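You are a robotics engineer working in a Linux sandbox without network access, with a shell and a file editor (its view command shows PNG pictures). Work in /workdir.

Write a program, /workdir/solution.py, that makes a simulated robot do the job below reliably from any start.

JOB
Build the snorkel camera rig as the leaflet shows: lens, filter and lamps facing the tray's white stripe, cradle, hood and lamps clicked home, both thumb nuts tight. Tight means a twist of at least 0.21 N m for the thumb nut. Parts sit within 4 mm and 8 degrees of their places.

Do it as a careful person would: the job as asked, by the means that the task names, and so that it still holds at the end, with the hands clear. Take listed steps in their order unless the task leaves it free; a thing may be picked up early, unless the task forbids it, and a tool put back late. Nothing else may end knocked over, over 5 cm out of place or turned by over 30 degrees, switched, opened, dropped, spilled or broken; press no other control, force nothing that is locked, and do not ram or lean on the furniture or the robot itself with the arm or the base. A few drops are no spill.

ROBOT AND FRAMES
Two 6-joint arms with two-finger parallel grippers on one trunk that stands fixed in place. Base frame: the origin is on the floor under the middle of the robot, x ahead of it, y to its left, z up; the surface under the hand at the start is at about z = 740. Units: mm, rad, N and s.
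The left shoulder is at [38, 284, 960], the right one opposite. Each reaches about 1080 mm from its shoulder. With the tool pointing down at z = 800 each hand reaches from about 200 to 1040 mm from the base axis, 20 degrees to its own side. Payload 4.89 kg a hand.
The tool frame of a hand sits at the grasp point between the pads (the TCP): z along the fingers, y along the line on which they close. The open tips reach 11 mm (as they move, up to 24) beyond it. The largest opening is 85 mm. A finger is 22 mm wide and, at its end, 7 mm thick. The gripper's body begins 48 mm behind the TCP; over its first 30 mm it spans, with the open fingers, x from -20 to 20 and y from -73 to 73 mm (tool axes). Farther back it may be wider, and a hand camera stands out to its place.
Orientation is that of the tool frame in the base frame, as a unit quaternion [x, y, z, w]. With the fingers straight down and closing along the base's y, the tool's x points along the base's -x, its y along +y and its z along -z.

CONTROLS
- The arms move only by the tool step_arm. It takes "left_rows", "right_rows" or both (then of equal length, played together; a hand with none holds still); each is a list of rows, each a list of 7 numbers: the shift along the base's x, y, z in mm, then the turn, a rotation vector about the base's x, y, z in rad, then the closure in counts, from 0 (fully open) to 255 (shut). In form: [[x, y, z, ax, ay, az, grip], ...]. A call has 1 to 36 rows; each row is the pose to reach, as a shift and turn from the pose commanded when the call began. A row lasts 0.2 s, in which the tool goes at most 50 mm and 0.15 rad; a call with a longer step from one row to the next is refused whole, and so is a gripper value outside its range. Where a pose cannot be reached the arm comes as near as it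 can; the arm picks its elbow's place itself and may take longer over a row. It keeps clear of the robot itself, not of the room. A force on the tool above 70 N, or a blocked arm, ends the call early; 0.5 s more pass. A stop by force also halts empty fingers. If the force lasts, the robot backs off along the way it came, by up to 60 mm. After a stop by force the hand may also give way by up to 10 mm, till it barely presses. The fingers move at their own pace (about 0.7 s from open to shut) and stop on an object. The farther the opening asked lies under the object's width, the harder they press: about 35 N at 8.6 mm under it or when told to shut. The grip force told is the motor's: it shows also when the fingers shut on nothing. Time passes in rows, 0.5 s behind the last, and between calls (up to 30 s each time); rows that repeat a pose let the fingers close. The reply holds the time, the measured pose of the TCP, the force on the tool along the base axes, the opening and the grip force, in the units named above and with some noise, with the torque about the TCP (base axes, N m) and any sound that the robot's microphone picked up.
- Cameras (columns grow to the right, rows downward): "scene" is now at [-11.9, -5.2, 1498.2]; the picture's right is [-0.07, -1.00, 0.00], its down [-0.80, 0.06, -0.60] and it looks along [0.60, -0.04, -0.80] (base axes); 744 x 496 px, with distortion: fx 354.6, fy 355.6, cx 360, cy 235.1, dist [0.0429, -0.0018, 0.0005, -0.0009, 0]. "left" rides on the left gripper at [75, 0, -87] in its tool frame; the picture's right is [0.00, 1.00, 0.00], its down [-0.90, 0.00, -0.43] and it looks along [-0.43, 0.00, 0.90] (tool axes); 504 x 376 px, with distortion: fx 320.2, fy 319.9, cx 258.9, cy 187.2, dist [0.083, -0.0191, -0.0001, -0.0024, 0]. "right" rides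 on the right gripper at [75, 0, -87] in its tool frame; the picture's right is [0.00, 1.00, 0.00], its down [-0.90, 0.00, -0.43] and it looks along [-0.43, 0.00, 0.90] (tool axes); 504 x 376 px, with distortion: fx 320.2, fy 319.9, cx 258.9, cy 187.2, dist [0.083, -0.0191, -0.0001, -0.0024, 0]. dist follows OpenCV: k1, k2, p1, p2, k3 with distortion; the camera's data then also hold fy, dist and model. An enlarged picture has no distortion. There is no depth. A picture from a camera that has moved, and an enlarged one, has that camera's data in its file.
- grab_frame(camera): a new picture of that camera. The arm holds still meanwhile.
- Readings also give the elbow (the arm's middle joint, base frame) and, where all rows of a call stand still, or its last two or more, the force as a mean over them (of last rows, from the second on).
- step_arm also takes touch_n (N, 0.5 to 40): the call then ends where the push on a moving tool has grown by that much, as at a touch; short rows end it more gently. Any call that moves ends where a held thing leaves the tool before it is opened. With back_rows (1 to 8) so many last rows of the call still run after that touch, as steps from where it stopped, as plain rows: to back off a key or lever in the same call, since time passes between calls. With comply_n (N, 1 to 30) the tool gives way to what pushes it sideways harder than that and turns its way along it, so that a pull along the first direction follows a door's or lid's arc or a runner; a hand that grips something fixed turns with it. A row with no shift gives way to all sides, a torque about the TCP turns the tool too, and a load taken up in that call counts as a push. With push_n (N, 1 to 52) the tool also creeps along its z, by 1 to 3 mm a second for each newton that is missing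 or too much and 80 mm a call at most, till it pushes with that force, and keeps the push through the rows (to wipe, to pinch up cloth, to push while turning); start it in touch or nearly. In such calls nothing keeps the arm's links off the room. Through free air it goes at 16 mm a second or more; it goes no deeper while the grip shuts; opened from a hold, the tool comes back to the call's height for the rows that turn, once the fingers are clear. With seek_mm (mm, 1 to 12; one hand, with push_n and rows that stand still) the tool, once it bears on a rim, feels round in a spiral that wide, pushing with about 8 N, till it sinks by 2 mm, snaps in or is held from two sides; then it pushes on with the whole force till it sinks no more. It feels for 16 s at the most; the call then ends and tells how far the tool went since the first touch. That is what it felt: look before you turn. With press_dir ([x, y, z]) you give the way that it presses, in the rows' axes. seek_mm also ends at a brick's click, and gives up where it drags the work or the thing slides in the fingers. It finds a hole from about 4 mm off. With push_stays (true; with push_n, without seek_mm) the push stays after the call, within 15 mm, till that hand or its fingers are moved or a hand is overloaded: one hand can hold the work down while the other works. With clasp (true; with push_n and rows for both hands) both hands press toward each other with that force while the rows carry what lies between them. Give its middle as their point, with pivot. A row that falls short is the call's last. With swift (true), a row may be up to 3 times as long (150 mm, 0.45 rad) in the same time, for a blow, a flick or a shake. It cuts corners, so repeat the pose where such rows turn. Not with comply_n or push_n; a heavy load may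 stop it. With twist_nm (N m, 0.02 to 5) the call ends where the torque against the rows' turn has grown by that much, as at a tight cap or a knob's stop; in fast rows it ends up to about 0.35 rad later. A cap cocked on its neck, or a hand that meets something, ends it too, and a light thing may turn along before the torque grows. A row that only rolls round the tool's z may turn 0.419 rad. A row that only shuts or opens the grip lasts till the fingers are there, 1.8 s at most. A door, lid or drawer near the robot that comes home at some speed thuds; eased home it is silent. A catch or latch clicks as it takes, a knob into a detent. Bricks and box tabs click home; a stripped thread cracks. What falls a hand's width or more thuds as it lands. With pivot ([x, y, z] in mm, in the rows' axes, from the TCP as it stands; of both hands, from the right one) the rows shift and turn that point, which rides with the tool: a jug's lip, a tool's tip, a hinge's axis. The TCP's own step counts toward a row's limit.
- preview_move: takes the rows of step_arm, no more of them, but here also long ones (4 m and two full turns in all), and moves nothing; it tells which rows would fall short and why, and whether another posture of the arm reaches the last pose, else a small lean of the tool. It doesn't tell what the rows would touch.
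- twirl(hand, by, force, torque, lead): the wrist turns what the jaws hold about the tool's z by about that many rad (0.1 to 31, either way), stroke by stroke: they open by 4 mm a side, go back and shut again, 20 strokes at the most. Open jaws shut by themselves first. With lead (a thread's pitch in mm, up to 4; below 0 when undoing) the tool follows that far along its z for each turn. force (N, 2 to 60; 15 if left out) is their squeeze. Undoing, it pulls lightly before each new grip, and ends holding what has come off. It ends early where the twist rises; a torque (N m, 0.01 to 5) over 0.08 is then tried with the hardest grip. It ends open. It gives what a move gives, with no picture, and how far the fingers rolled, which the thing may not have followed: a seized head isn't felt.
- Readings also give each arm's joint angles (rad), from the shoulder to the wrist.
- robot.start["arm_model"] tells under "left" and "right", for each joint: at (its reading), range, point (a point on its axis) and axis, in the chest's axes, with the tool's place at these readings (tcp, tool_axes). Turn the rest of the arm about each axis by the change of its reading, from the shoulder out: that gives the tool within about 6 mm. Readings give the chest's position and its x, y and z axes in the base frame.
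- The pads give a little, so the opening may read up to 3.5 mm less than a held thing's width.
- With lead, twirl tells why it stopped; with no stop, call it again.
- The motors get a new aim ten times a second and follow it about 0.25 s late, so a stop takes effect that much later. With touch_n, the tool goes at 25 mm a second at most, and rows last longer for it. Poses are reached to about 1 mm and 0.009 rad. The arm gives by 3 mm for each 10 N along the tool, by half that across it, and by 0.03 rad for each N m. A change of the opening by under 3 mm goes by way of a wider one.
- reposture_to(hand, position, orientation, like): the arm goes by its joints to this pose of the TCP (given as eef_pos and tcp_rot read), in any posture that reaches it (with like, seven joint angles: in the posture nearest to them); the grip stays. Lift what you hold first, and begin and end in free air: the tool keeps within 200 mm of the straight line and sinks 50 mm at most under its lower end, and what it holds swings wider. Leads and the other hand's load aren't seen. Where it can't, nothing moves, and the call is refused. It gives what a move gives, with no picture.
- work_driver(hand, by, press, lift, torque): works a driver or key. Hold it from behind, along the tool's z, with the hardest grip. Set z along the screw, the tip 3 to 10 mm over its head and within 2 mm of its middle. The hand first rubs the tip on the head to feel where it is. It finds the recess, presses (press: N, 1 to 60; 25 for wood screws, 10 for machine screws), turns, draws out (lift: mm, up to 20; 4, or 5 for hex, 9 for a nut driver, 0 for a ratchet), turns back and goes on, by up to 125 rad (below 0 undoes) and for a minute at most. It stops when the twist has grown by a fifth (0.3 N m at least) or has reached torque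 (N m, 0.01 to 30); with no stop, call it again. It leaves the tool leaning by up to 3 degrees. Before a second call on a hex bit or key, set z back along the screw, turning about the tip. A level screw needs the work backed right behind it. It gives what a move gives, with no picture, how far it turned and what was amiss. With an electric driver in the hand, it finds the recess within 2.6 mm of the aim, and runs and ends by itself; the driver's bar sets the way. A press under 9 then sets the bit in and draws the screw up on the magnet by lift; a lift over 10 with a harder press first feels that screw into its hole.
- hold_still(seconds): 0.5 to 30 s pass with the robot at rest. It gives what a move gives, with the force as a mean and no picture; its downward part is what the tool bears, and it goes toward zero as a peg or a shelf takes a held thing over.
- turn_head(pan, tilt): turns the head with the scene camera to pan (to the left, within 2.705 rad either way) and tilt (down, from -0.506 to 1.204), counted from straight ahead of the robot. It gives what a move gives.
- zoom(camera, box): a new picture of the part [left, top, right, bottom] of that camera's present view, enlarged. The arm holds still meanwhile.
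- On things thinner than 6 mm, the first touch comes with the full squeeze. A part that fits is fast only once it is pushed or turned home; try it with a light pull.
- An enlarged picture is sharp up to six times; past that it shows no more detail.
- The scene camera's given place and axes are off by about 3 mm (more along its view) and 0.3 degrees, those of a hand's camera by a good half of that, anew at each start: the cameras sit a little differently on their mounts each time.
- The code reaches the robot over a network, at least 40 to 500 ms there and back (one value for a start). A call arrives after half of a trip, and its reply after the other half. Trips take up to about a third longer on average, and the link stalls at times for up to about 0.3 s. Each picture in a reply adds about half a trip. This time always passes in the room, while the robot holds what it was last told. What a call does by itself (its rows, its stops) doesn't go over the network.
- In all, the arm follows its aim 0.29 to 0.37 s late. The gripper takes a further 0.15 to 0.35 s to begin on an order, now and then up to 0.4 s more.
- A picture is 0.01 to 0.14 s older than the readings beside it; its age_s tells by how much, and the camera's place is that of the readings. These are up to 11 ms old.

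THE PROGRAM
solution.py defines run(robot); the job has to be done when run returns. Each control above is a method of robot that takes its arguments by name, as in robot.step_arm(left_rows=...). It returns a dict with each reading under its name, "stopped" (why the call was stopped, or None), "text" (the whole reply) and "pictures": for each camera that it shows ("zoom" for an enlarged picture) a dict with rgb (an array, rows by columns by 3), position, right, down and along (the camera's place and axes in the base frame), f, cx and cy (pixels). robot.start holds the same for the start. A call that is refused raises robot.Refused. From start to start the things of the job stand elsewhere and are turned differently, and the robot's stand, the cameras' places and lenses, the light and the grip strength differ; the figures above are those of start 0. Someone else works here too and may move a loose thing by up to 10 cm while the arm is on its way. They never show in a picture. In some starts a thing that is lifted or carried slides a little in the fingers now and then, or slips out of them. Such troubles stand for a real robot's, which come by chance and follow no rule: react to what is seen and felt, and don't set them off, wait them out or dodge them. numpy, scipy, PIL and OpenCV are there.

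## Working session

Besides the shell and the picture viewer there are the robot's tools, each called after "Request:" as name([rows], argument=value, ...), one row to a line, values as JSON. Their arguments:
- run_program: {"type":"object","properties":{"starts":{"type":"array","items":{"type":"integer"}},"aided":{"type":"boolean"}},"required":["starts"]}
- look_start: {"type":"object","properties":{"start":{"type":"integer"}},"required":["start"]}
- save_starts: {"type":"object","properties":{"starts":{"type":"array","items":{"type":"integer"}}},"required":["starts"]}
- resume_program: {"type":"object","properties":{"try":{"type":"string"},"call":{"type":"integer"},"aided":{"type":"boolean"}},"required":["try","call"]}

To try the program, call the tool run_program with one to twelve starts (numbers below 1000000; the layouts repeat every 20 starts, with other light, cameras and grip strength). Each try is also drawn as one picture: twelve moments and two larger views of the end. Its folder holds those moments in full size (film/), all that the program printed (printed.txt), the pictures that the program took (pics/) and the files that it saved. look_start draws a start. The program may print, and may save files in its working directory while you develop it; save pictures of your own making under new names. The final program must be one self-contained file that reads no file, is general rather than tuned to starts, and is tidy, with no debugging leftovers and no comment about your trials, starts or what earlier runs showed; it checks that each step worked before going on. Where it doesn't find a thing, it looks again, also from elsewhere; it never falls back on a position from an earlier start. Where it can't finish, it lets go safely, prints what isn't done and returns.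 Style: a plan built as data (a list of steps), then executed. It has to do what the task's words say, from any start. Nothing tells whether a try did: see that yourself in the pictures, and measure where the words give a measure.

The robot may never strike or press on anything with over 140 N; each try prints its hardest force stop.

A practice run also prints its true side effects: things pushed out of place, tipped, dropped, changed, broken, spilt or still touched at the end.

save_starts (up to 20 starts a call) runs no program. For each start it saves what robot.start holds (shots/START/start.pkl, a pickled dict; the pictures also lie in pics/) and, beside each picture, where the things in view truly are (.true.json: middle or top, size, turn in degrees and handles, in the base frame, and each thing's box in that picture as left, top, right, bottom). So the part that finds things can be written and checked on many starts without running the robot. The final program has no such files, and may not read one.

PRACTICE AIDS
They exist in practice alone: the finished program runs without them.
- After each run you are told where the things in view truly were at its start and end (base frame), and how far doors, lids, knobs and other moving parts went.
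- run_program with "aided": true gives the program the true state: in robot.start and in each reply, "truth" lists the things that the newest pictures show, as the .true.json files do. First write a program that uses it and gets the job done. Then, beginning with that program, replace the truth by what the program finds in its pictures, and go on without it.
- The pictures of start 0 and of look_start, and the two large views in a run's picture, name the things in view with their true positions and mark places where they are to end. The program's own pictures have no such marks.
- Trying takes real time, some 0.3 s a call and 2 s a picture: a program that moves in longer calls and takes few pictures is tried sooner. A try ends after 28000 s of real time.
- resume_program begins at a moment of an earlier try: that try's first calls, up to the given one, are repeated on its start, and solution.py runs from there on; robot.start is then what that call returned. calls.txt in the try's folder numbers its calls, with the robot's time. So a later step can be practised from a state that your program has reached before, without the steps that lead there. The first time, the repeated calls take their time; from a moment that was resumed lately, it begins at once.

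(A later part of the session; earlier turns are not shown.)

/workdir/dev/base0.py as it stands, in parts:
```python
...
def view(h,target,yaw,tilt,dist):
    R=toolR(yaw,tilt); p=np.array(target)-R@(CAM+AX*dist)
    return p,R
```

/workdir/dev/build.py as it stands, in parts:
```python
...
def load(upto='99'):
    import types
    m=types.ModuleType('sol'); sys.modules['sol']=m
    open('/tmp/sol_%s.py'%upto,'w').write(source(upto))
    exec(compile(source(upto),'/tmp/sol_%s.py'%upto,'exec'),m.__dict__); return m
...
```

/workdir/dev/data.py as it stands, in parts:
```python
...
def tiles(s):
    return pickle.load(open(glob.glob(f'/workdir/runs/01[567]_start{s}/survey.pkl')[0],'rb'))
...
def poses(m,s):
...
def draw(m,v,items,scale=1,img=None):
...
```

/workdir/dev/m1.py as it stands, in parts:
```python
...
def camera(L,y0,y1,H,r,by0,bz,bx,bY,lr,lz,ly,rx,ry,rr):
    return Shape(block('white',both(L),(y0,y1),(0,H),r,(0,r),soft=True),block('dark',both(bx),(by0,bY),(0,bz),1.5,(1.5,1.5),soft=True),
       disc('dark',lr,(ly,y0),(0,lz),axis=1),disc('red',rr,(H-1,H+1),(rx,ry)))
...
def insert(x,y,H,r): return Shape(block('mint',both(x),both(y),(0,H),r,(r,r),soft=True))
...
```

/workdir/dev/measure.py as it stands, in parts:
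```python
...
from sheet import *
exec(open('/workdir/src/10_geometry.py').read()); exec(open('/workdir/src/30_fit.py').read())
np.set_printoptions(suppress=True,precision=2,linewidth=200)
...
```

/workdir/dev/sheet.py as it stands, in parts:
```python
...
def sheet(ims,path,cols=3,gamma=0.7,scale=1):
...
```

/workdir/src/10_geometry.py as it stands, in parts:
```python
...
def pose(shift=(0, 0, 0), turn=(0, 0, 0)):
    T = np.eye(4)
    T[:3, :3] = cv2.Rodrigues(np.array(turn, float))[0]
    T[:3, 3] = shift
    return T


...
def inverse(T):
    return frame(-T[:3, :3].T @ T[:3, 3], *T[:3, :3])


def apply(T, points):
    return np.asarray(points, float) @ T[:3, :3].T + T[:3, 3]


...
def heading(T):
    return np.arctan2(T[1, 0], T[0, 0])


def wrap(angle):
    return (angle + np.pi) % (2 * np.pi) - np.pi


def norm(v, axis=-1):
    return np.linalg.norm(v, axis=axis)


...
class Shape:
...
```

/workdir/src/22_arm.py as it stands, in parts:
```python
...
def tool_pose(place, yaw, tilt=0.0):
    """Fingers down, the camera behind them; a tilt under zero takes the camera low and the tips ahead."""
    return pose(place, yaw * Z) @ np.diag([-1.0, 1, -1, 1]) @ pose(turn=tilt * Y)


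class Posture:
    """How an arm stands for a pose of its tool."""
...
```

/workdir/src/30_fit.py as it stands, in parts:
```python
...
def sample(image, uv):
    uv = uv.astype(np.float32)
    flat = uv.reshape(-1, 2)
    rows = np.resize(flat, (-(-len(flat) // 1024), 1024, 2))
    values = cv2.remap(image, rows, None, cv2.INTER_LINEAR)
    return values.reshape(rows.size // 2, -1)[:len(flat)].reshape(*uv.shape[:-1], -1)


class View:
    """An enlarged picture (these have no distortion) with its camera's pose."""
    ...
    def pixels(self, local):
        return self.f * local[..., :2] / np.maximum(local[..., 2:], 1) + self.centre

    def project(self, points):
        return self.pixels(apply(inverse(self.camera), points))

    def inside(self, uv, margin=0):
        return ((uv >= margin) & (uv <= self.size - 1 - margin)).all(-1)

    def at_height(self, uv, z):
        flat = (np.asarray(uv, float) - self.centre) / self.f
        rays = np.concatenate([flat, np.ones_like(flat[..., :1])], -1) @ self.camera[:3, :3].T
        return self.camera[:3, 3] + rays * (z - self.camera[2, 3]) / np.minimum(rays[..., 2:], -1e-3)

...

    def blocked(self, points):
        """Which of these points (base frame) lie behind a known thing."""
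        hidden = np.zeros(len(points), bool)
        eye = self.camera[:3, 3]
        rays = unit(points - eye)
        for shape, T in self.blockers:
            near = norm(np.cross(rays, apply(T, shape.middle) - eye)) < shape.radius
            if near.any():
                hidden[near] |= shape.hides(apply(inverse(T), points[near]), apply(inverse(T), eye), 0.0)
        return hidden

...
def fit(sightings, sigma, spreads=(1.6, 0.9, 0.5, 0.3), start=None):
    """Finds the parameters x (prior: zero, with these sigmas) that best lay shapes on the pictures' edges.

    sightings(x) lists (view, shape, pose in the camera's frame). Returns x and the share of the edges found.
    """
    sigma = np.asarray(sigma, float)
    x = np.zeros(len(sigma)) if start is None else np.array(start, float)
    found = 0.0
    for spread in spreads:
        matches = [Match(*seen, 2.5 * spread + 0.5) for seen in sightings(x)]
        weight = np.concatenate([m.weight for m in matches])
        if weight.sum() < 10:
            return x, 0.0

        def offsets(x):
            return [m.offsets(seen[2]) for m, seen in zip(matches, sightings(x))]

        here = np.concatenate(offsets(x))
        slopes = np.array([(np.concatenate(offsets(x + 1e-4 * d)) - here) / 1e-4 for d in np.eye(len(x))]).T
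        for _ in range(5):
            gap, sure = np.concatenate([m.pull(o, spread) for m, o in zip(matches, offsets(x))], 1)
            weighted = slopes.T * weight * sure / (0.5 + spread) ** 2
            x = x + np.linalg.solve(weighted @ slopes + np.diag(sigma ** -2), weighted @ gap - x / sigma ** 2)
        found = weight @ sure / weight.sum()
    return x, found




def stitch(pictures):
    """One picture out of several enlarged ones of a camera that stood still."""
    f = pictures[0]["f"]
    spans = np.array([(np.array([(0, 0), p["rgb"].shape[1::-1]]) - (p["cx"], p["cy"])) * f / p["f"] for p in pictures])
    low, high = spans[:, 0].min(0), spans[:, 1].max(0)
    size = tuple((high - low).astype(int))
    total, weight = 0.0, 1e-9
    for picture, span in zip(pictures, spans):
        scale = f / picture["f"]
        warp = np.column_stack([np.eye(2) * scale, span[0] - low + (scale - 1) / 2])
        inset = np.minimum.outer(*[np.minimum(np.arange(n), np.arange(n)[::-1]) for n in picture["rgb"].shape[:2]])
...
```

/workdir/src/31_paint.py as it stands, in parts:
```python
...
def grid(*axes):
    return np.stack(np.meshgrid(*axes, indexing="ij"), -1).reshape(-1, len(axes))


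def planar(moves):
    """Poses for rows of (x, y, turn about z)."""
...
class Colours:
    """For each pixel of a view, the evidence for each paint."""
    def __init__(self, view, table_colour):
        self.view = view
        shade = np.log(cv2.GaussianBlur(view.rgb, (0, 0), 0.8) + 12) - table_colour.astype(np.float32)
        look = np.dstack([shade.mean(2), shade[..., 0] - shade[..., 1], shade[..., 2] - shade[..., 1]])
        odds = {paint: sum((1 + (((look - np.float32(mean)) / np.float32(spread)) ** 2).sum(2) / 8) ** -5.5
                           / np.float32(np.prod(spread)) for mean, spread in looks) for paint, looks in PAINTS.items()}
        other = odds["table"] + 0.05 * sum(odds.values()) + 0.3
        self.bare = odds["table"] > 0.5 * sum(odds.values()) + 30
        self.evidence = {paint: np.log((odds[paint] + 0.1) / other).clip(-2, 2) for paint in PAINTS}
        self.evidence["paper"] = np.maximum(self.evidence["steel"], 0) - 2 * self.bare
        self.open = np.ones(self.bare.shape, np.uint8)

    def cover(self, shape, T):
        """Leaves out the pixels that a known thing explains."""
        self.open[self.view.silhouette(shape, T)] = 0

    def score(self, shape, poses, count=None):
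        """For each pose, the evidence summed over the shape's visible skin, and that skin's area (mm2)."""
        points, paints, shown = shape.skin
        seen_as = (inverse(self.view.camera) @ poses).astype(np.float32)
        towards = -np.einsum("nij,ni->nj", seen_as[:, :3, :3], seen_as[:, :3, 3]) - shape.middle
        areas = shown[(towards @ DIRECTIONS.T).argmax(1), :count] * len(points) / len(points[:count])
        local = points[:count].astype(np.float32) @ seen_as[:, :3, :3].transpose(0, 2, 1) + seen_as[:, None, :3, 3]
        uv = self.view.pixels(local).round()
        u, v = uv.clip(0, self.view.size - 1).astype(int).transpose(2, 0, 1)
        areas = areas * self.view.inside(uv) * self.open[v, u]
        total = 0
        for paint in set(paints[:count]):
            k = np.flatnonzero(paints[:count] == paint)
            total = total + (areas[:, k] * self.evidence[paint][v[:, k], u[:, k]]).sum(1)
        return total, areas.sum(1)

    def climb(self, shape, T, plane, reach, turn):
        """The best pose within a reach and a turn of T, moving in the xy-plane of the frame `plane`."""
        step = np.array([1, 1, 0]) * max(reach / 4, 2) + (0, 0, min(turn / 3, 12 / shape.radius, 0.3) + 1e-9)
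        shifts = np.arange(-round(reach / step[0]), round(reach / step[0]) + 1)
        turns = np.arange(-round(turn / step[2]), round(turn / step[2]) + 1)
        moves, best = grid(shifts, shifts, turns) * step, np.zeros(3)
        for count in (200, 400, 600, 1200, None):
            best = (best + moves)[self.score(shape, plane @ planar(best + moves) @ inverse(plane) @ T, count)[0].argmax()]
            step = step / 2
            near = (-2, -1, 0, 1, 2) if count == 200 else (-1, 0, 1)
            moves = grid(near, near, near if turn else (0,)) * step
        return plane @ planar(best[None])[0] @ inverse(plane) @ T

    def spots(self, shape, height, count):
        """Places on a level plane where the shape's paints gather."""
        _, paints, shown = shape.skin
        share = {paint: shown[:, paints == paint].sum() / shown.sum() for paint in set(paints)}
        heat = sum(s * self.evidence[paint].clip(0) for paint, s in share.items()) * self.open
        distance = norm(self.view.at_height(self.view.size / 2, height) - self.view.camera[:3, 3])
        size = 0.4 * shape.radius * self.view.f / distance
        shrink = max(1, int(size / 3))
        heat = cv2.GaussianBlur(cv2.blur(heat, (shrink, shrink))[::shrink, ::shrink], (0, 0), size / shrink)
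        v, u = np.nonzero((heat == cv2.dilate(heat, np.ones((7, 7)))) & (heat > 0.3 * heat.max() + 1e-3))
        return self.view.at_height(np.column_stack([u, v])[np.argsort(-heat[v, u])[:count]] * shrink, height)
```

View /workdir/pics/a.png

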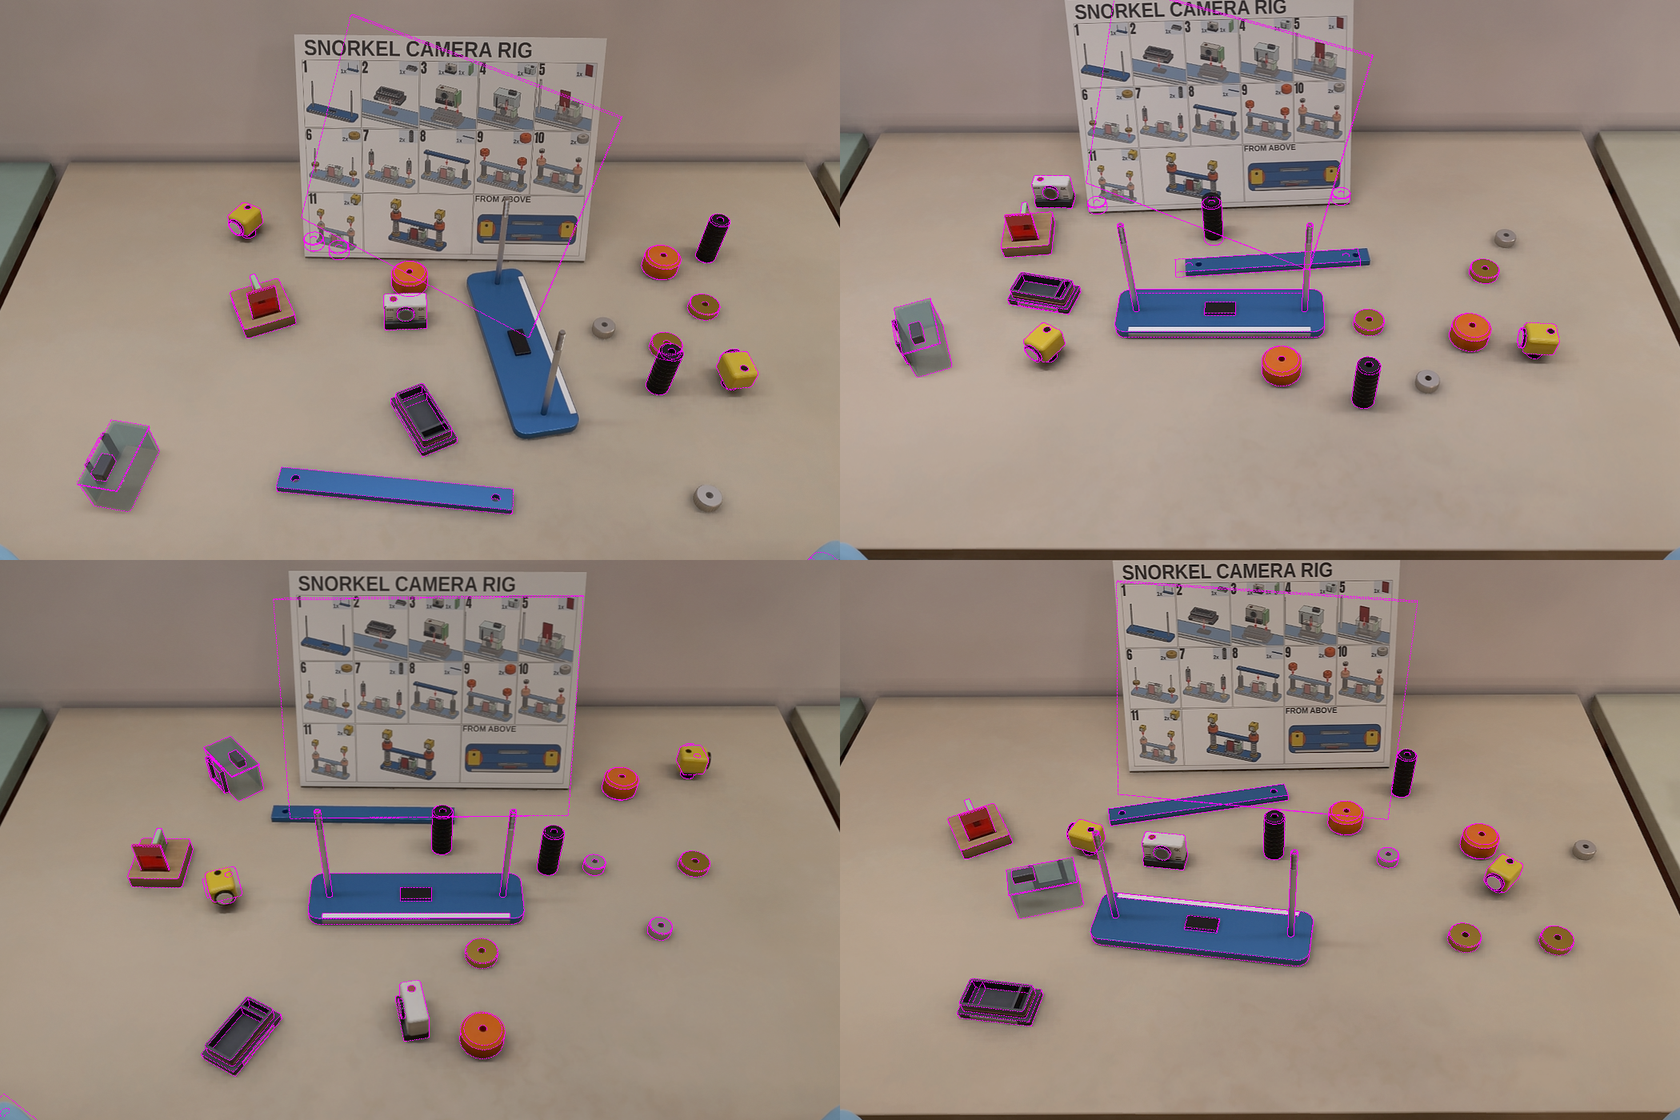

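```bash
cd /workdir; export OMP_NUM_THREADS=1 OPENBLAS_NUM_THREADS=1
python - <<'E'
p='src/31_paint.py'; s=open(p).read()
a=s.index('        self.evidence["paper"]'); b=s.index('        self.open = np.ones')
s=s[:a]+'''        lines = cv2.morphologyEx(look[..., 0], cv2.MORPH_BLACKHAT, np.ones((9, 9))) > 0.12
        printed = cv2.morphologyEx(lines.astype(np.uint8), cv2.MORPH_CLOSE, np.ones((31, 31)))
        self.evidence["paper"] = 4.0 * printed - 2
'''+s[b:]
a=s.index('    def climb('); b=s.index('    def spots(')
s=s[:a]+'''    def guesses(self, shape, T, reach, turn, plane=None):
        """Likely poses within a reach and a turn of T, one for each quarter turn.

        They differ from T by a move in the xy-plane of the frame `plane`."""
        plane = T if plane is None else plane
        step = np.array([1, 1, 0]) * max(reach / 4, 2) + (0, 0, min(turn / 3, 12 / shape.radius, 0.3) + 1e-9)
        shifts = np.arange(-round(reach / step[0]), round(reach / step[0]) + 1)
        turns = np.arange(-round(turn / step[2]), round(turn / step[2]) + 1)
        moves = grid(shifts, shifts, turns) * step
        near = grid((0, -1, 1), (0, -1, 1), (0, -1, 1) if turn else (0,)) * step

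        def rate(moves, count):
            return self.score(shape, plane @ planar(moves) @ inverse(plane) @ T, count)[0]

        scores = rate(moves, 250)
        quarter = np.round((moves[:, 2] - moves[scores.argmax(), 2]) / (np.pi / 2)) % 4
        found = []
        for k in np.unique(quarter):
            move = moves[np.where(quarter == k, scores, -np.inf).argmax()]
            for scale, count in ((0.5, 600), (0.25, 1200), (0.1, None)):
                for _ in range(8):
                    best = rate(move + scale * near, count).argmax()
                    move = move + scale * near[best]
                    if best == 0:
                        break
            found.append(plane @ planar(move[None])[0] @ inverse(plane) @ T)
        return found

'''+s[b:]
s+='''
    def best(self, shape, guesses):
        """The guess, settled on the picture's edges, that has the most merit; None if none will do."""
        scores = self.score(shape, np.array(guesses))[0]
        pixel = self.view.reach(guesses[0][:3, 3]) / self.view.f
        best, most = None, 0.0
        for k in np.argsort(-scores)[:4]:
            if scores[k] > 0.6 * scores.max():
                T, share = settle([self.view], shape, guesses[k], (4, 4, 0, 0, 0, 0.1), np.array([3, 2, 1.2, 0.7]) * max(pixel, 0.7))
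                (score,), (area,) = self.score(shape, T[None])
                merit = score * share
                self.log.append((T, score, area, share))
                if score > 0.5 * area and share > 0.45 and merit > most:
                    best, most = T, merit
        return best
'''
s=s.replace('''        self.view = view
        shade''','''        self.view, self.log = view, []
        shade''')
s=s.replace('distance = norm(self.view.at_height(self.view.size / 2, height) - self.view.camera[:3, 3])','distance = self.view.reach(self.view.at_height(self.view.size / 2, height))')
open(p,'w').write(s)
p='src/30_fit.py'; s=open(p).read()
s=s.replace('''    def inside(self''','''    def reach(self, point):
        return norm(point - self.camera[:3, 3])

    def inside(self''')
s=s.replace('''    return x, found




''','''    return x, found


def settle(views, shape, T, sigma, spreads):
    """Lays a shape on its edges in the views; sigma is how far it may shift and turn, in its own axes."""
    free = np.flatnonzero(sigma)

    def moved(x):
        return T @ pose(*(x @ np.eye(6)[free]).reshape(2, 3))

    x, found = fit(lambda x: [(v, shape, inverse(v.camera) @ moved(x)) for v in views], np.array(sigma)[free], spreads)
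    return moved(x), found


''')
s=s.replace('''    def blocked(self''','''    def shadow(self, capsules):
        mask = np.zeros(self.size[::-1], np.uint8)
        for a, b, radius in capsules:
            points = apply(inverse(self.camera), np.vstack([a + radius * DIRECTIONS, b + radius * DIRECTIONS]))
            if (points[:, 2] > 20).any():
                cv2.fillConvexPoly(mask, cv2.convexHull(self.pixels(points[points[:, 2] > 20]).round().astype(np.int32)), 1)
        return mask > 0

    def blocked(self''')
open(p,'w').write(s)
E
cat > dev/p4.py <<'E'
import sys,time; sys.path.insert(0,'dev')
from data import *; from sheet import *; import build,cv2
m=build.load('31'); M=pickle.load(open('dev/scene_mounts.pkl','rb'))
SH=dict(m.SHAPES)
SH['stand']=m.Shape(*SH['stand'].solids,*[s.moved(m.pose([0,-23,6])) for s in SH['filter'].solids],*[s.moved(m.pose([0,15.8,6])) for s in SH['insert'].solids])
ims=[]
for s in eval(sys.argv[1]):
    t0=time.time()
    v=m.View(m.stitch([p for p,_ in tiles(s)]),m.pose(M[s][:3],M[s][3:]) if len(sys.argv)<3 else np.eye(4)); P=poses(m,s)
    lg=np.log(v.rgb+12); g=np.mgrid[450:800:10,-450:450:10].reshape(2,-1).T
    med=np.median(m.sample(lg,v.project(np.c_[g,np.full(len(g),740)])),0); c=m.Colours(v,med)
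    n,l,st,_=cv2.connectedComponentsWithStats(cv2.erode(c.bare.astype(np.uint8),np.ones((5,5)))); L=np.argwhere(l==1+st[1:,4].argmax())[:,::-1]
    table=np.zeros_like(c.open); cv2.fillConvexPoly(table,cv2.convexHull(L.astype(np.int32)),1)
    for side,sg in m.SIDES.items():
        p=m.Posture(side,m.tool_pose([400,600*sg,1080],0)); c.open[v.shadow(p.shoulder+p.limbs)]=0
    got=[]; line=''
    for k in 'leaflet tray bar stand hood cradle camera lamp lamp float float grip grip weight weight nut nut'.split():
        sh=SH[k]; G=[]
        for p in c.spots(sh,740+sh.middle[2],4):
            T=m.pose([*p[:2],740]); G+=c.guesses(sh,T,max(12,.6*sh.radius),0 if k in('float','weight','grip','nut') else np.pi)
        c.log=[]; T=c.best(sh,G)
        c.open&=table
        if T is None: line+=' %s NONE %s'%(k,[(round(l[1]/l[2],1),round(l[3],2)) for l in c.log]); continue
        _,sc,ar,found=[l for l in c.log if l[0] is T][0]
        c.cover(sh,T); got.append((sh,T)); v.blockers.append((sh,T))
        e=min([(m.norm(B[:2,3]-T[:2,3]),np.degrees(m.wrap(m.heading(B)-m.heading(T)))) for a,B in P if a==k] or [(0,0)])
        if k=='lamp' and e[0]>100: e=(0,0)
        line+=' %s %.1f/%.1f'%(k[:3],sc/ar,found)+('' if e[0]<2 else ' D%.0f'%e[0])+('' if abs(e[1])<4 or k in('float','weight','grip','nut','bar') else ' A%.0f'%e[1])
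        if k=='leaflet': line+=' (%.0f %.0f %.0f)'%(*T[:2,3],np.degrees(m.heading(T)))
    print(s,line,'%.0fs'%(time.time()-t0),flush=True)
    ims.append(draw(m,v,got)[:700,200:1250])
sheet(ims[:4],'pics/a.png',cols=2,gamma=1,scale=0.8)
E
(python dev/p4.py "range(10,20)" > /tmp/b.txt &) ; python dev/p4.py "range(0,10)"; sleep 8; cat /tmp/b.txt
```

```text
0  lea 1.2/0.7 (900 -51 -92) tra 1.4/0.8 bar 1.7/0.8 sta 1.8/0.7 hoo 1.6/0.5 cra 1.7/0.7 cam 0.9/0.8 lam 1.7/0.8 lam 1.7/0.7 flo 1.8/0.8 flo 1.9/0.8 gri 1.8/0.8 gri 1.7/0.8 wei 1.9/0.8 wei 1.8/0.8 nut 1.3/0.7 nut 1.6/0.7 12s
1  lea 1.2/0.7 (981 45 -96) tra 1.6/0.8 bar 1.7/0.8 sta 1.7/0.7 hoo 1.7/0.6 cra 1.8/0.7 cam 0.8/0.7 lam 1.6/0.8 lam 1.6/0.8 flo 1.9/0.8 flo 1.9/0.8 gri 1.6/0.8 gri 1.6/0.8 wei 1.8/0.8 wei 1.7/0.8 nut 1.3/0.7 nut 1.2/0.7 11s
2  leaflet NONE [(np.float64(1.1), np.float64(0.28)), (np.float64(0.9), np.float64(0.12)), (np.float64(0.9), np.float64(0.17))] tra 1.4/0.8 bar 1.7/0.8 sta 1.5/0.8 hoo 1.8/0.6 cra 1.5/0.7 cam 0.5/0.5 D143 A-153 lam 1.7/0.7 lam 1.7/0.8 flo 1.9/0.8 flo 1.9/0.8 gri 1.8/0.8 gri 1.8/0.8 wei 1.8/0.8 wei 1.8/0.8 nut NONE [(np.float32(2.0), np.float64(0.12)), (np.float32(1.9), np.float64(0.1)), (np.float32(1.8), np.float64(0.17)), (np.float32(2.0), np.float64(0.26))] nut NONE [(np.float32(2.0), np.float64(0.12)), (np.float32(1.9), np.float64(0.1)), (np.float32(1.8), np.float64(0.17)), (np.float32(2.0), np.float64(0.26))] 10s
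3  lea 1.2/0.7 (928 -47 -91) tra 1.6/0.7 bar 1.8/0.9 sta 1.7/0.8 hoo 1.7/0.6 cra 1.7/0.7 cam 1.1/0.8 lam 1.7/0.8 lam 1.2/0.8 flo 1.9/0.8 flo 1.9/0.8 gri 1.8/0.8 gri 1.8/0.8 wei 1.8/0.8 wei 1.8/0.8 nut 1.4/0.7 nut 1.1/0.7 9s
4  leaflet NONE [(np.float64(1.8), np.float64(0.26)), (np.float64(1.8), np.float64(0.22))] tra 1.4/0.8 bar 1.8/0.8 sta 1.5/0.8 hoo 1.7/0.6 cra 1.4/0.8 camera NONE [(np.float32(0.9), np.float64(0.26)), (np.float32(0.8), np.float64(0.29)), (np.float32(1.0), np.float64(0.28)), (np.float32(0.6), np.float64(0.33))] lam 1.4/0.8 lam 1.4/0.7 flo 1.9/0.8 flo 1.9/0.8 gri 1.8/0.8 gri 1.7/0.8 wei 1.8/0.8 wei 1.8/0.8 nut NONE [(np.float32(2.0), np.float64(0.11)), (np.float32(2.0), np.float64(0.12)), (np.float32(2.0), np.float64(0.11)), (np.float32(1.9), np.float64(0.13))] nut NONE [(np.float32(2.0), np.float64(0.11)), (np.float32(2.0), np.float64(0.12)), (np.float32(2.0), np.float64(0.11)), (np.float32(1.9), np.float64(0.13))] 10s
5  lea 1.4/0.7 (1001 3 -93) tra 1.6/0.8 bar 1.8/0.8 sta 1.9/0.7 hoo 1.4/0.6 cra 1.7/0.7 cam 1.2/0.7 lam 1.7/0.8 lam 1.7/0.8 flo 1.9/0.8 flo 1.9/0.8 gri 1.8/0.8 gri 1.8/0.8 wei 1.8/0.8 wei 1.8/0.8 nut 1.1/0.8 nut 1.1/0.8 9s
6  leaflet NONE [(np.float64(1.2), np.float64(0.36)), (np.float64(1.3), np.float64(0.2)), (np.float64(1.5), np.float64(0.14))] tra 1.4/0.8 bar 1.3/0.7 sta 1.8/0.8 hoo 1.6/0.6 cra 1.6/0.7 camera NONE [(np.float32(0.7), np.float64(0.24)), (np.float32(0.7), np.float64(0.24)), (np.float32(0.6), np.float64(0.29)), (np.float32(0.7), np.float64(0.26))] lam 1.6/0.8 lam 0.9/0.7 flo 1.9/0.8 flo 1.9/0.8 gri 1.6/0.8 gri 1.7/0.7 wei 1.8/0.8 wei 1.8/0.8 nut NONE [(np.float32(2.0), np.float64(0.1)), (np.float32(2.0), np.float64(0.17)), (np.float32(2.0), np.float64(0.24)), (np.float32(1.9), np.float64(0.12))] nut NONE [(np.float32(2.0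), np.float64(0.1)), (np.float32(2.0), np.float64(0.17)), (np.float32(2.0), np.float64(0.24)), (np.float32(1.9), np.float64(0.12))] 10s
7  leaflet NONE [(np.float64(1.2), np.float64(0.28)), (np.float64(1.2), np.float64(0.17)), (np.float64(1.2), np.float64(0.1))] tra 1.6/0.8 bar 1.7/0.8 sta 1.6/0.8 hoo 1.7/0.5 cra 1.3/0.6 camera NONE [(np.float32(0.6), np.float64(0.21)), (np.float32(1.0), np.float64(0.21)), (np.float32(0.8), np.float64(0.18)), (np.float32(0.2), np.float64(0.14))] lam 1.6/0.7 lam 1.7/0.7 flo 1.9/0.8 flo 1.9/0.8 gri 1.7/0.8 gri 1.7/0.8 wei 1.8/0.8 wei 1.7/0.8 nut NONE [(np.float32(1.8), np.float64(0.17)), (np.float32(2.0), np.float64(0.1)), (np.float32(2.0), np.float64(0.2)), (np.float32(2.0), np.float64(0.24))] nut NONE [(np.float32(1.8), np.float64(0.17)), (np.float32(2.0), np.float64(0.1)), (np.float32(2.0), np.float64(0.2)), (np.float32(2.0), np.float64(0.24))] 8s
8  lea 1.3/0.7 (980 136 -89) tra 1.4/0.7 bar 1.7/0.8 sta 1.7/0.7 hoo 1.7/0.6 cra 1.5/0.6 cam 1.1/0.7 lam 1.4/0.7 lam 1.4/0.7 flo 1.9/0.8 flo 1.9/0.8 gri 1.6/0.8 gri 1.7/0.8 wei 1.7/0.8 wei 1.7/0.8 nut 1.1/0.7 nut 0.9/0.7 8s
9  lea 1.2/0.7 (910 61 -93) tra 1.6/0.8 bar 1.8/0.8 sta 1.5/0.8 hoo 1.7/0.6 cra 1.8/0.8 cam 1.2/0.7 lam 1.6/0.8 lam 1.7/0.8 flo 1.9/0.8 flo 1.9/0.8 gri 1.8/0.8 gri 1.7/0.8 wei 1.8/0.8 wei 1.8/0.8 nut 0.7/0.7 nut 0.5/0.7 8s
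10  lea 1.3/0.7 (983 36 -92) tra 1.6/0.8 bar 1.7/0.8 sta 1.7/0.8 hoo 1.7/0.6 cra 1.8/0.8 cam 1.0/0.8 lam 1.6/0.8 lam 1.6/0.8 flo 1.9/0.8 flo 1.9/0.8 gri 1.7/0.8 gri 1.7/0.8 wei 1.8/0.8 wei 1.8/0.8 nut 1.3/0.7 nut 1.3/0.7 12s
11  leaflet NONE [(np.float64(1.6), np.float64(0.21)), (np.float64(1.5), np.float64(0.34)), (np.float64(1.3), np.float64(0.19))] tra 1.4/0.8 bar 1.5/0.8 sta 1.6/0.8 hoo 1.6/0.6 cra 1.6/0.7 camera NONE [(np.float32(0.6), np.float64(0.25)), (np.float32(1.1), np.float64(0.28)), (np.float32(0.3), np.float64(0.2)), (np.float32(0.3), np.float64(0.29))] lam 1.7/0.8 lam 1.1/0.7 flo 1.9/0.8 flo 1.9/0.8 gri 1.6/0.8 gri 1.7/0.8 wei 1.8/0.8 wei 1.7/0.8 nut NONE [(np.float32(2.0), np.float64(0.12)), (np.float32(2.0), np.float64(0.21)), (np.float32(2.0), np.float64(0.14)), (np.float32(2.0), np.float64(0.24))] nut NONE [(np.float32(2.0), np.float64(0.12)), (np.float32(2.0), np.float64(0.21)), (np.float32(2.0), np.float64(0.14)), (np.float32(2.0), np.float64(0.24))] 10s
12  leaflet NONE [(np.float64(1.3), np.float64(0.31)), (np.float64(1.2), np.float64(0.15)), (np.float64(1.1), np.float64(0.16))] tra 1.6/0.8 bar 1.6/0.8 sta 1.6/0.8 hoo 1.8/0.6 cra 1.7/0.7 camera NONE [(np.float32(0.7), np.float64(0.2)), (np.float32(1.0), np.float64(0.2)), (np.float32(0.8), np.float64(0.18)), (np.float32(0.5), np.float64(0.23))] lam 1.3/0.7 lam 1.0/0.7 flo 1.9/0.8 flo 1.9/0.8 gri 1.6/0.8 gri 1.5/0.8 wei 1.8/0.8 wei 1.7/0.8 nut NONE [(np.float32(1.8), np.float64(0.14)), (np.float32(1.9), np.float64(0.22)), (np.float32(2.0), np.float64(0.21)), (np.float32(1.9), np.float64(0.19))] nut NONE [(np.float32(1.8), np.float64(0.14)), (np.float32(1.9), np.float64(0.22)), (np.float32(2.0), np.float64(0.21)), (np.float32(1.9), np.float64(0.19))] 11s
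13  leaflet NONE [(np.float64(1.6), np.float64(0.23)), (np.float64(1.5), np.float64(0.2))] tra 1.4/0.8 bar 1.8/0.8 sta 1.8/0.8 hoo 1.8/0.6 cra 1.6/0.8 camera NONE [(np.float32(0.7), np.float64(0.21)), (np.float32(1.0), np.float64(0.26)), (np.float32(0.4), np.float64(0.24)), (np.float32(0.4), np.float64(0.23))] lam 1.7/0.7 lam 1.1/0.7 flo 1.9/0.8 flo 1.5/0.7 gri 1.8/0.8 gri 1.9/0.8 wei 1.9/0.8 wei 1.8/0.8 nut NONE [(np.float32(1.8), np.float64(0.14)), (np.float32(2.0), np.float64(0.11)), (np.float32(2.0), np.float64(0.25)), (np.float32(1.9), np.float64(0.12))] nut NONE [(np.float32(1.8), np.float64(0.14)), (np.float32(2.0), np.float64(0.11)), (np.float32(2.0), np.float64(0.25)), (np.float32(1.9), np.float64(0.12))] 11s
14  lea 1.2/0.7 (906 78 -81) tra 1.4/0.8 bar 1.7/0.8 sta 1.7/0.7 hoo 1.8/0.6 cra 1.5/0.7 cam 0.8/0.8 lam 1.6/0.8 lam 1.0/0.7 flo 1.9/0.8 flo 1.9/0.8 gri 1.7/0.8 gri 1.7/0.8 wei 1.9/0.8 wei 1.7/0.8 nut 1.1/0.7 nut 1.0/0.7 9s
15  lea 1.2/0.7 (918 35 -90) tra 1.7/0.8 bar 1.8/0.9 sta 1.5/0.8 hoo 1.8/0.6 cra 1.7/0.7 cam 0.7/0.8 lam 1.7/0.8 lam 1.7/0.7 flo 1.9/0.8 flo 1.2/0.7 gri 1.9/0.8 gri 1.9/0.8 wei 1.9/0.8 wei 1.8/0.8 nut 1.3/0.7 nut 1.0/0.8 9s
16  leaflet NONE [(np.float64(1.0), np.float64(0.23)), (np.float64(1.1), np.float64(0.18)), (np.float64(0.9), np.float64(0.16))] tra 1.4/0.8 bar 1.8/0.8 sta 1.5/0.8 hoo 1.5/0.5 cra 1.5/0.7 camera NONE [(np.float32(1.1), np.float64(0.29)), (np.float32(0.3), np.float64(0.13)), (np.float32(0.6), np.float64(0.24)), (np.float32(0.5), np.float64(0.29))] lam 1.6/0.7 lam 1.2/0.6 flo 1.9/0.8 flo 1.9/0.8 gri 1.7/0.7 gri 1.6/0.8 wei 1.8/0.8 wei 1.7/0.8 nut NONE [(np.float32(2.0), np.float64(0.1)), (np.float32(2.0), np.float64(0.12)), (np.float32(2.0), np.float64(0.12)), (np.float32(2.0), np.float64(0.22))] nut NONE [(np.float32(2.0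), np.float64(0.1)), (np.float32(2.0), np.float64(0.12)), (np.float32(2.0), np.float64(0.12)), (np.float32(2.0), np.float64(0.22))] 9s
17  leaflet NONE [(np.float64(1.8), np.float64(0.24)), (np.float64(1.8), np.float64(0.36))] tra 1.6/0.8 bar 1.8/0.9 sta 1.6/0.8 hoo 1.8/0.6 cra 1.7/0.7 camera NONE [(np.float32(0.9), np.float64(0.28)), (np.float32(0.5), np.float64(0.32)), (np.float32(0.4), np.float64(0.34)), (np.float32(0.3), np.float64(0.36))] lam 1.7/0.8 lam 1.3/0.8 flo 1.9/0.8 flo 1.9/0.8 gri 1.8/0.8 gri 1.7/0.8 wei 1.8/0.8 wei 1.8/0.8 nut NONE [(np.float32(2.0), np.float64(0.2)), (np.float32(2.0), np.float64(0.1)), (np.float32(2.0), np.float64(0.21)), (np.float32(1.8), np.float64(0.21))] nut NONE [(np.float32(2.0), np.float64(0.2)), (np.float32(2.0), np.float64(0.1)), (np.float32(2.0), np.float64(0.21)), (np.float32(1.8), np.float64(0.21))] 9s
18  leaflet NONE [(np.float64(1.0), np.float64(0.26)), (np.float64(0.9), np.float64(0.16)), (np.float64(0.1), np.float64(0.18))] tra 1.6/0.8 bar 1.7/0.8 sta 1.7/0.8 hoo 1.8/0.6 cra 1.6/0.7 camera NONE [(np.float32(0.3), np.float64(0.27)), (np.float32(0.4), np.float64(0.23)), (np.float32(0.8), np.float64(0.21)), (np.float32(0.6), np.float64(0.3))] lam 1.6/0.8 lam 1.3/0.7 flo 1.9/0.8 flo 1.9/0.8 gri 1.8/0.8 gri 1.8/0.8 wei 1.8/0.8 wei 1.8/0.8 nut NONE [(np.float32(1.8), np.float64(0.15)), (np.float32(2.0), np.float64(0.1)), (np.float32(2.0), np.float64(0.22)), (np.float32(2.0), np.float64(0.19))] nut NONE [(np.float32(1.8), np.float64(0.15)), (np.float32(2.0), np.float64(0.1)), (np.float32(2.0), np.float64(0.22)), (np.float32(2.0), np.float64(0.19))] 8s
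19  lea 1.3/0.7 (990 77 -89) tra 1.4/0.7 bar 1.7/0.8 sta 1.7/0.7 hoo 1.5/0.6 cra 1.5/0.7 cam 1.0/0.8 lam 1.7/0.8 lam 1.4/0.7 flo 1.9/0.7 flo 1.6/0.7 gri 1.8/0.8 gri 1.8/0.7 wei 1.8/0.8 wei 1.8/0.8 nut 1.3/0.6 nut 1.1/0.7 8s
```

```bash
cd /workdir; export OMP_NUM_THREADS=1 OPENBLAS_NUM_THREADS=1
cat > dev/p5.py <<'E'
import sys,time; sys.path.insert(0,'dev')
from data import *; from sheet import *; import build,cv2
m=build.load('31'); M=pickle.load(open('dev/scene_mounts.pkl','rb'))
ims=[]
for s in eval(sys.argv[1]):
    v=m.View(m.stitch([p for p,_ in tiles(s)]))
    lg=np.log(v.rgb+12); g=np.mgrid[450:800:10,-450:450:10].reshape(2,-1).T
    med=np.median(m.sample(lg,v.project(np.c_[g,np.full(len(g),740)])),0); c=m.Colours(v,med)
    for side,sg in m.SIDES.items():
        p=m.Posture(side,m.tool_pose([400,600*sg,1080],0)); c.open[v.shadow(p.shoulder+p.limbs)]=0
    sh=m.SHAPES['leaflet']; G=[]
    for p in c.spots(sh,740+sh.middle[2],4):
        T=m.pose([*p[:2],740]); G+=c.guesses(sh,T,max(12,.6*sh.radius),np.pi)
    c.best(sh,G)
    im=draw(m,v,[(sh,l[0],col) for l,col in zip(c.log,[(255,0,255),(0,255,0),(0,255,255),(255,255,0)])])
    im[...,2][c.evidence['paper']>0]=200
    print(s,[(l[0][:2,3].round(),round(np.degrees(m.heading(l[0]))),round(float(l[1])),round(float(l[3]),2)) for l in c.log])
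    ims.append(im[:500,400:1050])
sheet(ims,'pics/a.png',cols=3,gamma=1,scale=0.8)
E
python dev/p5.py "[2,4,6,7,16,17]"
```

```text
2 [(array([879.,  15.]), -89, 144673, 0.72), (array([818.,  13.]), -54, 94125, 0.17), (array([894., -34.]), -146, 104744, 0.12)]
4 [(array([1101.,   69.]), -123, 163939, 0.18), (array([1082.,   73.]), -64, 187165, 0.27)]
6 [(array([1021.,  -27.]), -99, 150214, 0.33), (array([1068.,  -19.]), -58, 142984, 0.22), (array([975., -18.]), -148, 84696, 0.14)]
7 [(array([952.,  37.]), -79, 155685, 0.3), (array([937.,  34.]), -118, 139539, 0.19), (array([910.,   9.]), -167, 5867, 0.1)]
16 [(array([935., -38.]), -90, 129755, 0.66), (array([896., -41.]), -37, 122203, 0.14), (array([997., -54.]), -149, 112573, 0.14)]
17 [(array([1076.,    3.]), -55, 190085, 0.26), (array([1199.,   14.]), -103, 172788, 0.25)]
```

View /workdir/pics/a.png

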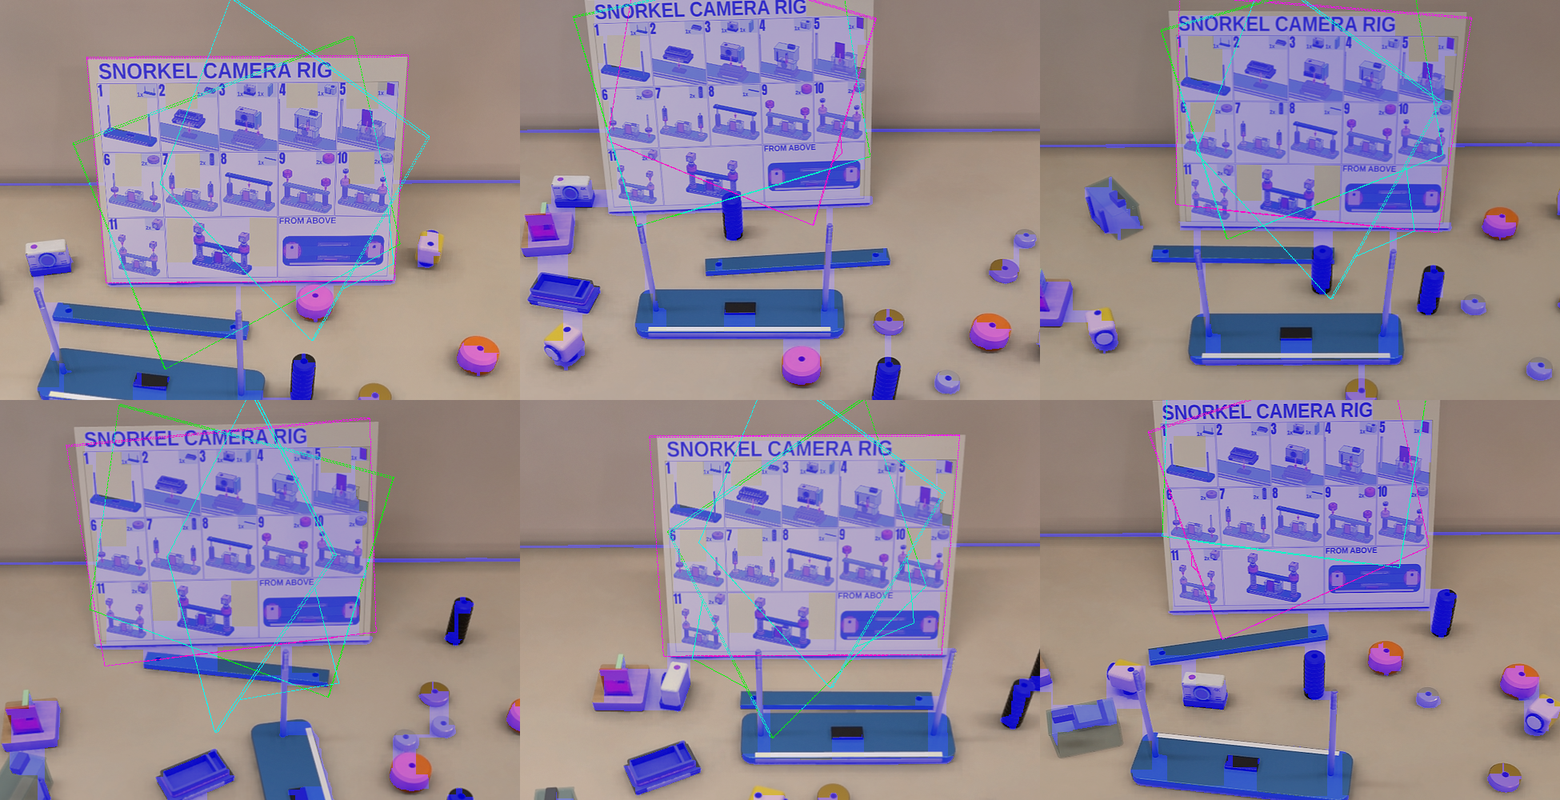

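```bash
cd /workdir; export OMP_NUM_THREADS=1 OPENBLAS_NUM_THREADS=1
python - <<'E'
p='src/31_paint.py'; s=open(p).read()
s=s.replace('''        printed = cv2.morphologyEx(lines.astype(np.uint8), cv2.MORPH_CLOSE, np.ones((31, 31)))
        self.evidence["paper"] = 4.0 * printed - 2
''','''        printed = cv2.morphologyEx(lines.astype(np.uint8), cv2.MORPH_CLOSE, np.ones((41, 41)))
        self.evidence["paper"] = 4.0 * cv2.dilate(cv2.erode(printed, np.ones((31, 31))), np.ones((41, 41))) - 2
''')
s=s.replace("areas = areas * self.view.inside(uv) * self.open[v, u]","areas = areas * self.view.inside(uv) * self.open[v, u] * (1000 / local[..., 2]) ** 2")
s=s.replace("and that skin's area (mm2).","and how large that skin looks.")
open(p,'w').write(s)
E
sed -i 's/for l in c.log\])$/for l in c.log[:2]])/' dev/p5.py
(python dev/p5.py "range(10,20)" > /tmp/b.txt &) ; python dev/p5.py "range(0,10)"; sleep 3; cat /tmp/b.txt
```

```text
0 [(array([900., -54.]), -92, 220172, 0.62), (array([871., -28.]), -140, 147610, 0.14)]
1 [(array([963.,  48.]), -107, 183935, 0.33), (array([952.,  35.]), -142, 164258, 0.14)]
2 [(array([879.,  15.]), -89, 214179, 0.72), (array([839.,  20.]), -134, 158347, 0.14)]
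3 [(array([927., -39.]), -91, 209282, 0.76), (array([893., -46.]), -47, 161300, 0.17)]
4 [(array([1035.,   75.]), -96, 184905, 0.3), (array([1055.,   69.]), -42, 135936, 0.19)]
5 [(array([1000.,    3.]), -93, 192907, 0.77), (array([1107.,   23.]), -53, 139719, 0.18)]
6 [(array([985., -20.]), -41, 162625, 0.17), (array([1086.,  -28.]), -90, 162627, 0.38)]
7 [(array([917.,  47.]), -82, 184130, 0.26), (array([885.,  48.]), -136, 159463, 0.17)]
8 [(array([949., 129.]), -99, 186248, 0.32), (array([955., 122.]), -52, 171584, 0.17)]
9 [(array([907.,  66.]), -93, 213379, 0.68), (array([871.,  91.]), -138, 157321, 0.12)]
10 [(array([985.,  36.]), -89, 194419, 0.51), (array([993.,  67.]), -132, 143233, 0.17)]
11 [(array([1033.,   44.]), -94, 185885, 0.39), (array([988.,  46.]), -38, 159295, 0.17)]
12 [(array([ 939., -172.]), -83, 176424, 0.61), (array([ 843., -134.]), -43, 117564, 0.16)]
13 [(array([1012.,  -47.]), -90, 190920, 0.44), (array([1015.,  -53.]), -139, 155590, 0.18)]
14 [(array([885.,  75.]), -91, 208390, 0.26), (array([900.,  94.]), -52, 179407, 0.17)]
15 [(array([915.,  41.]), -90, 213381, 0.71), (array([916.,  30.]), -139, 144108, 0.17)]
16 [(array([935., -38.]), -90, 182802, 0.66), (array([903., -41.]), -145, 140785, 0.11)]
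17 [(array([ 1.047e+03, -1.000e+00]), -89, 177373, 0.66), (array([1021.,   -5.]), -44, 150903, 0.2)]
18 [(array([875., -45.]), -89, 223957, 0.52), (array([844.,  -9.]), -143, 154318, 0.12)]
19 [(array([992.,  80.]), -90, 190262, 0.7), (array([980.,  94.]), -130, 153976, 0.17)]
```

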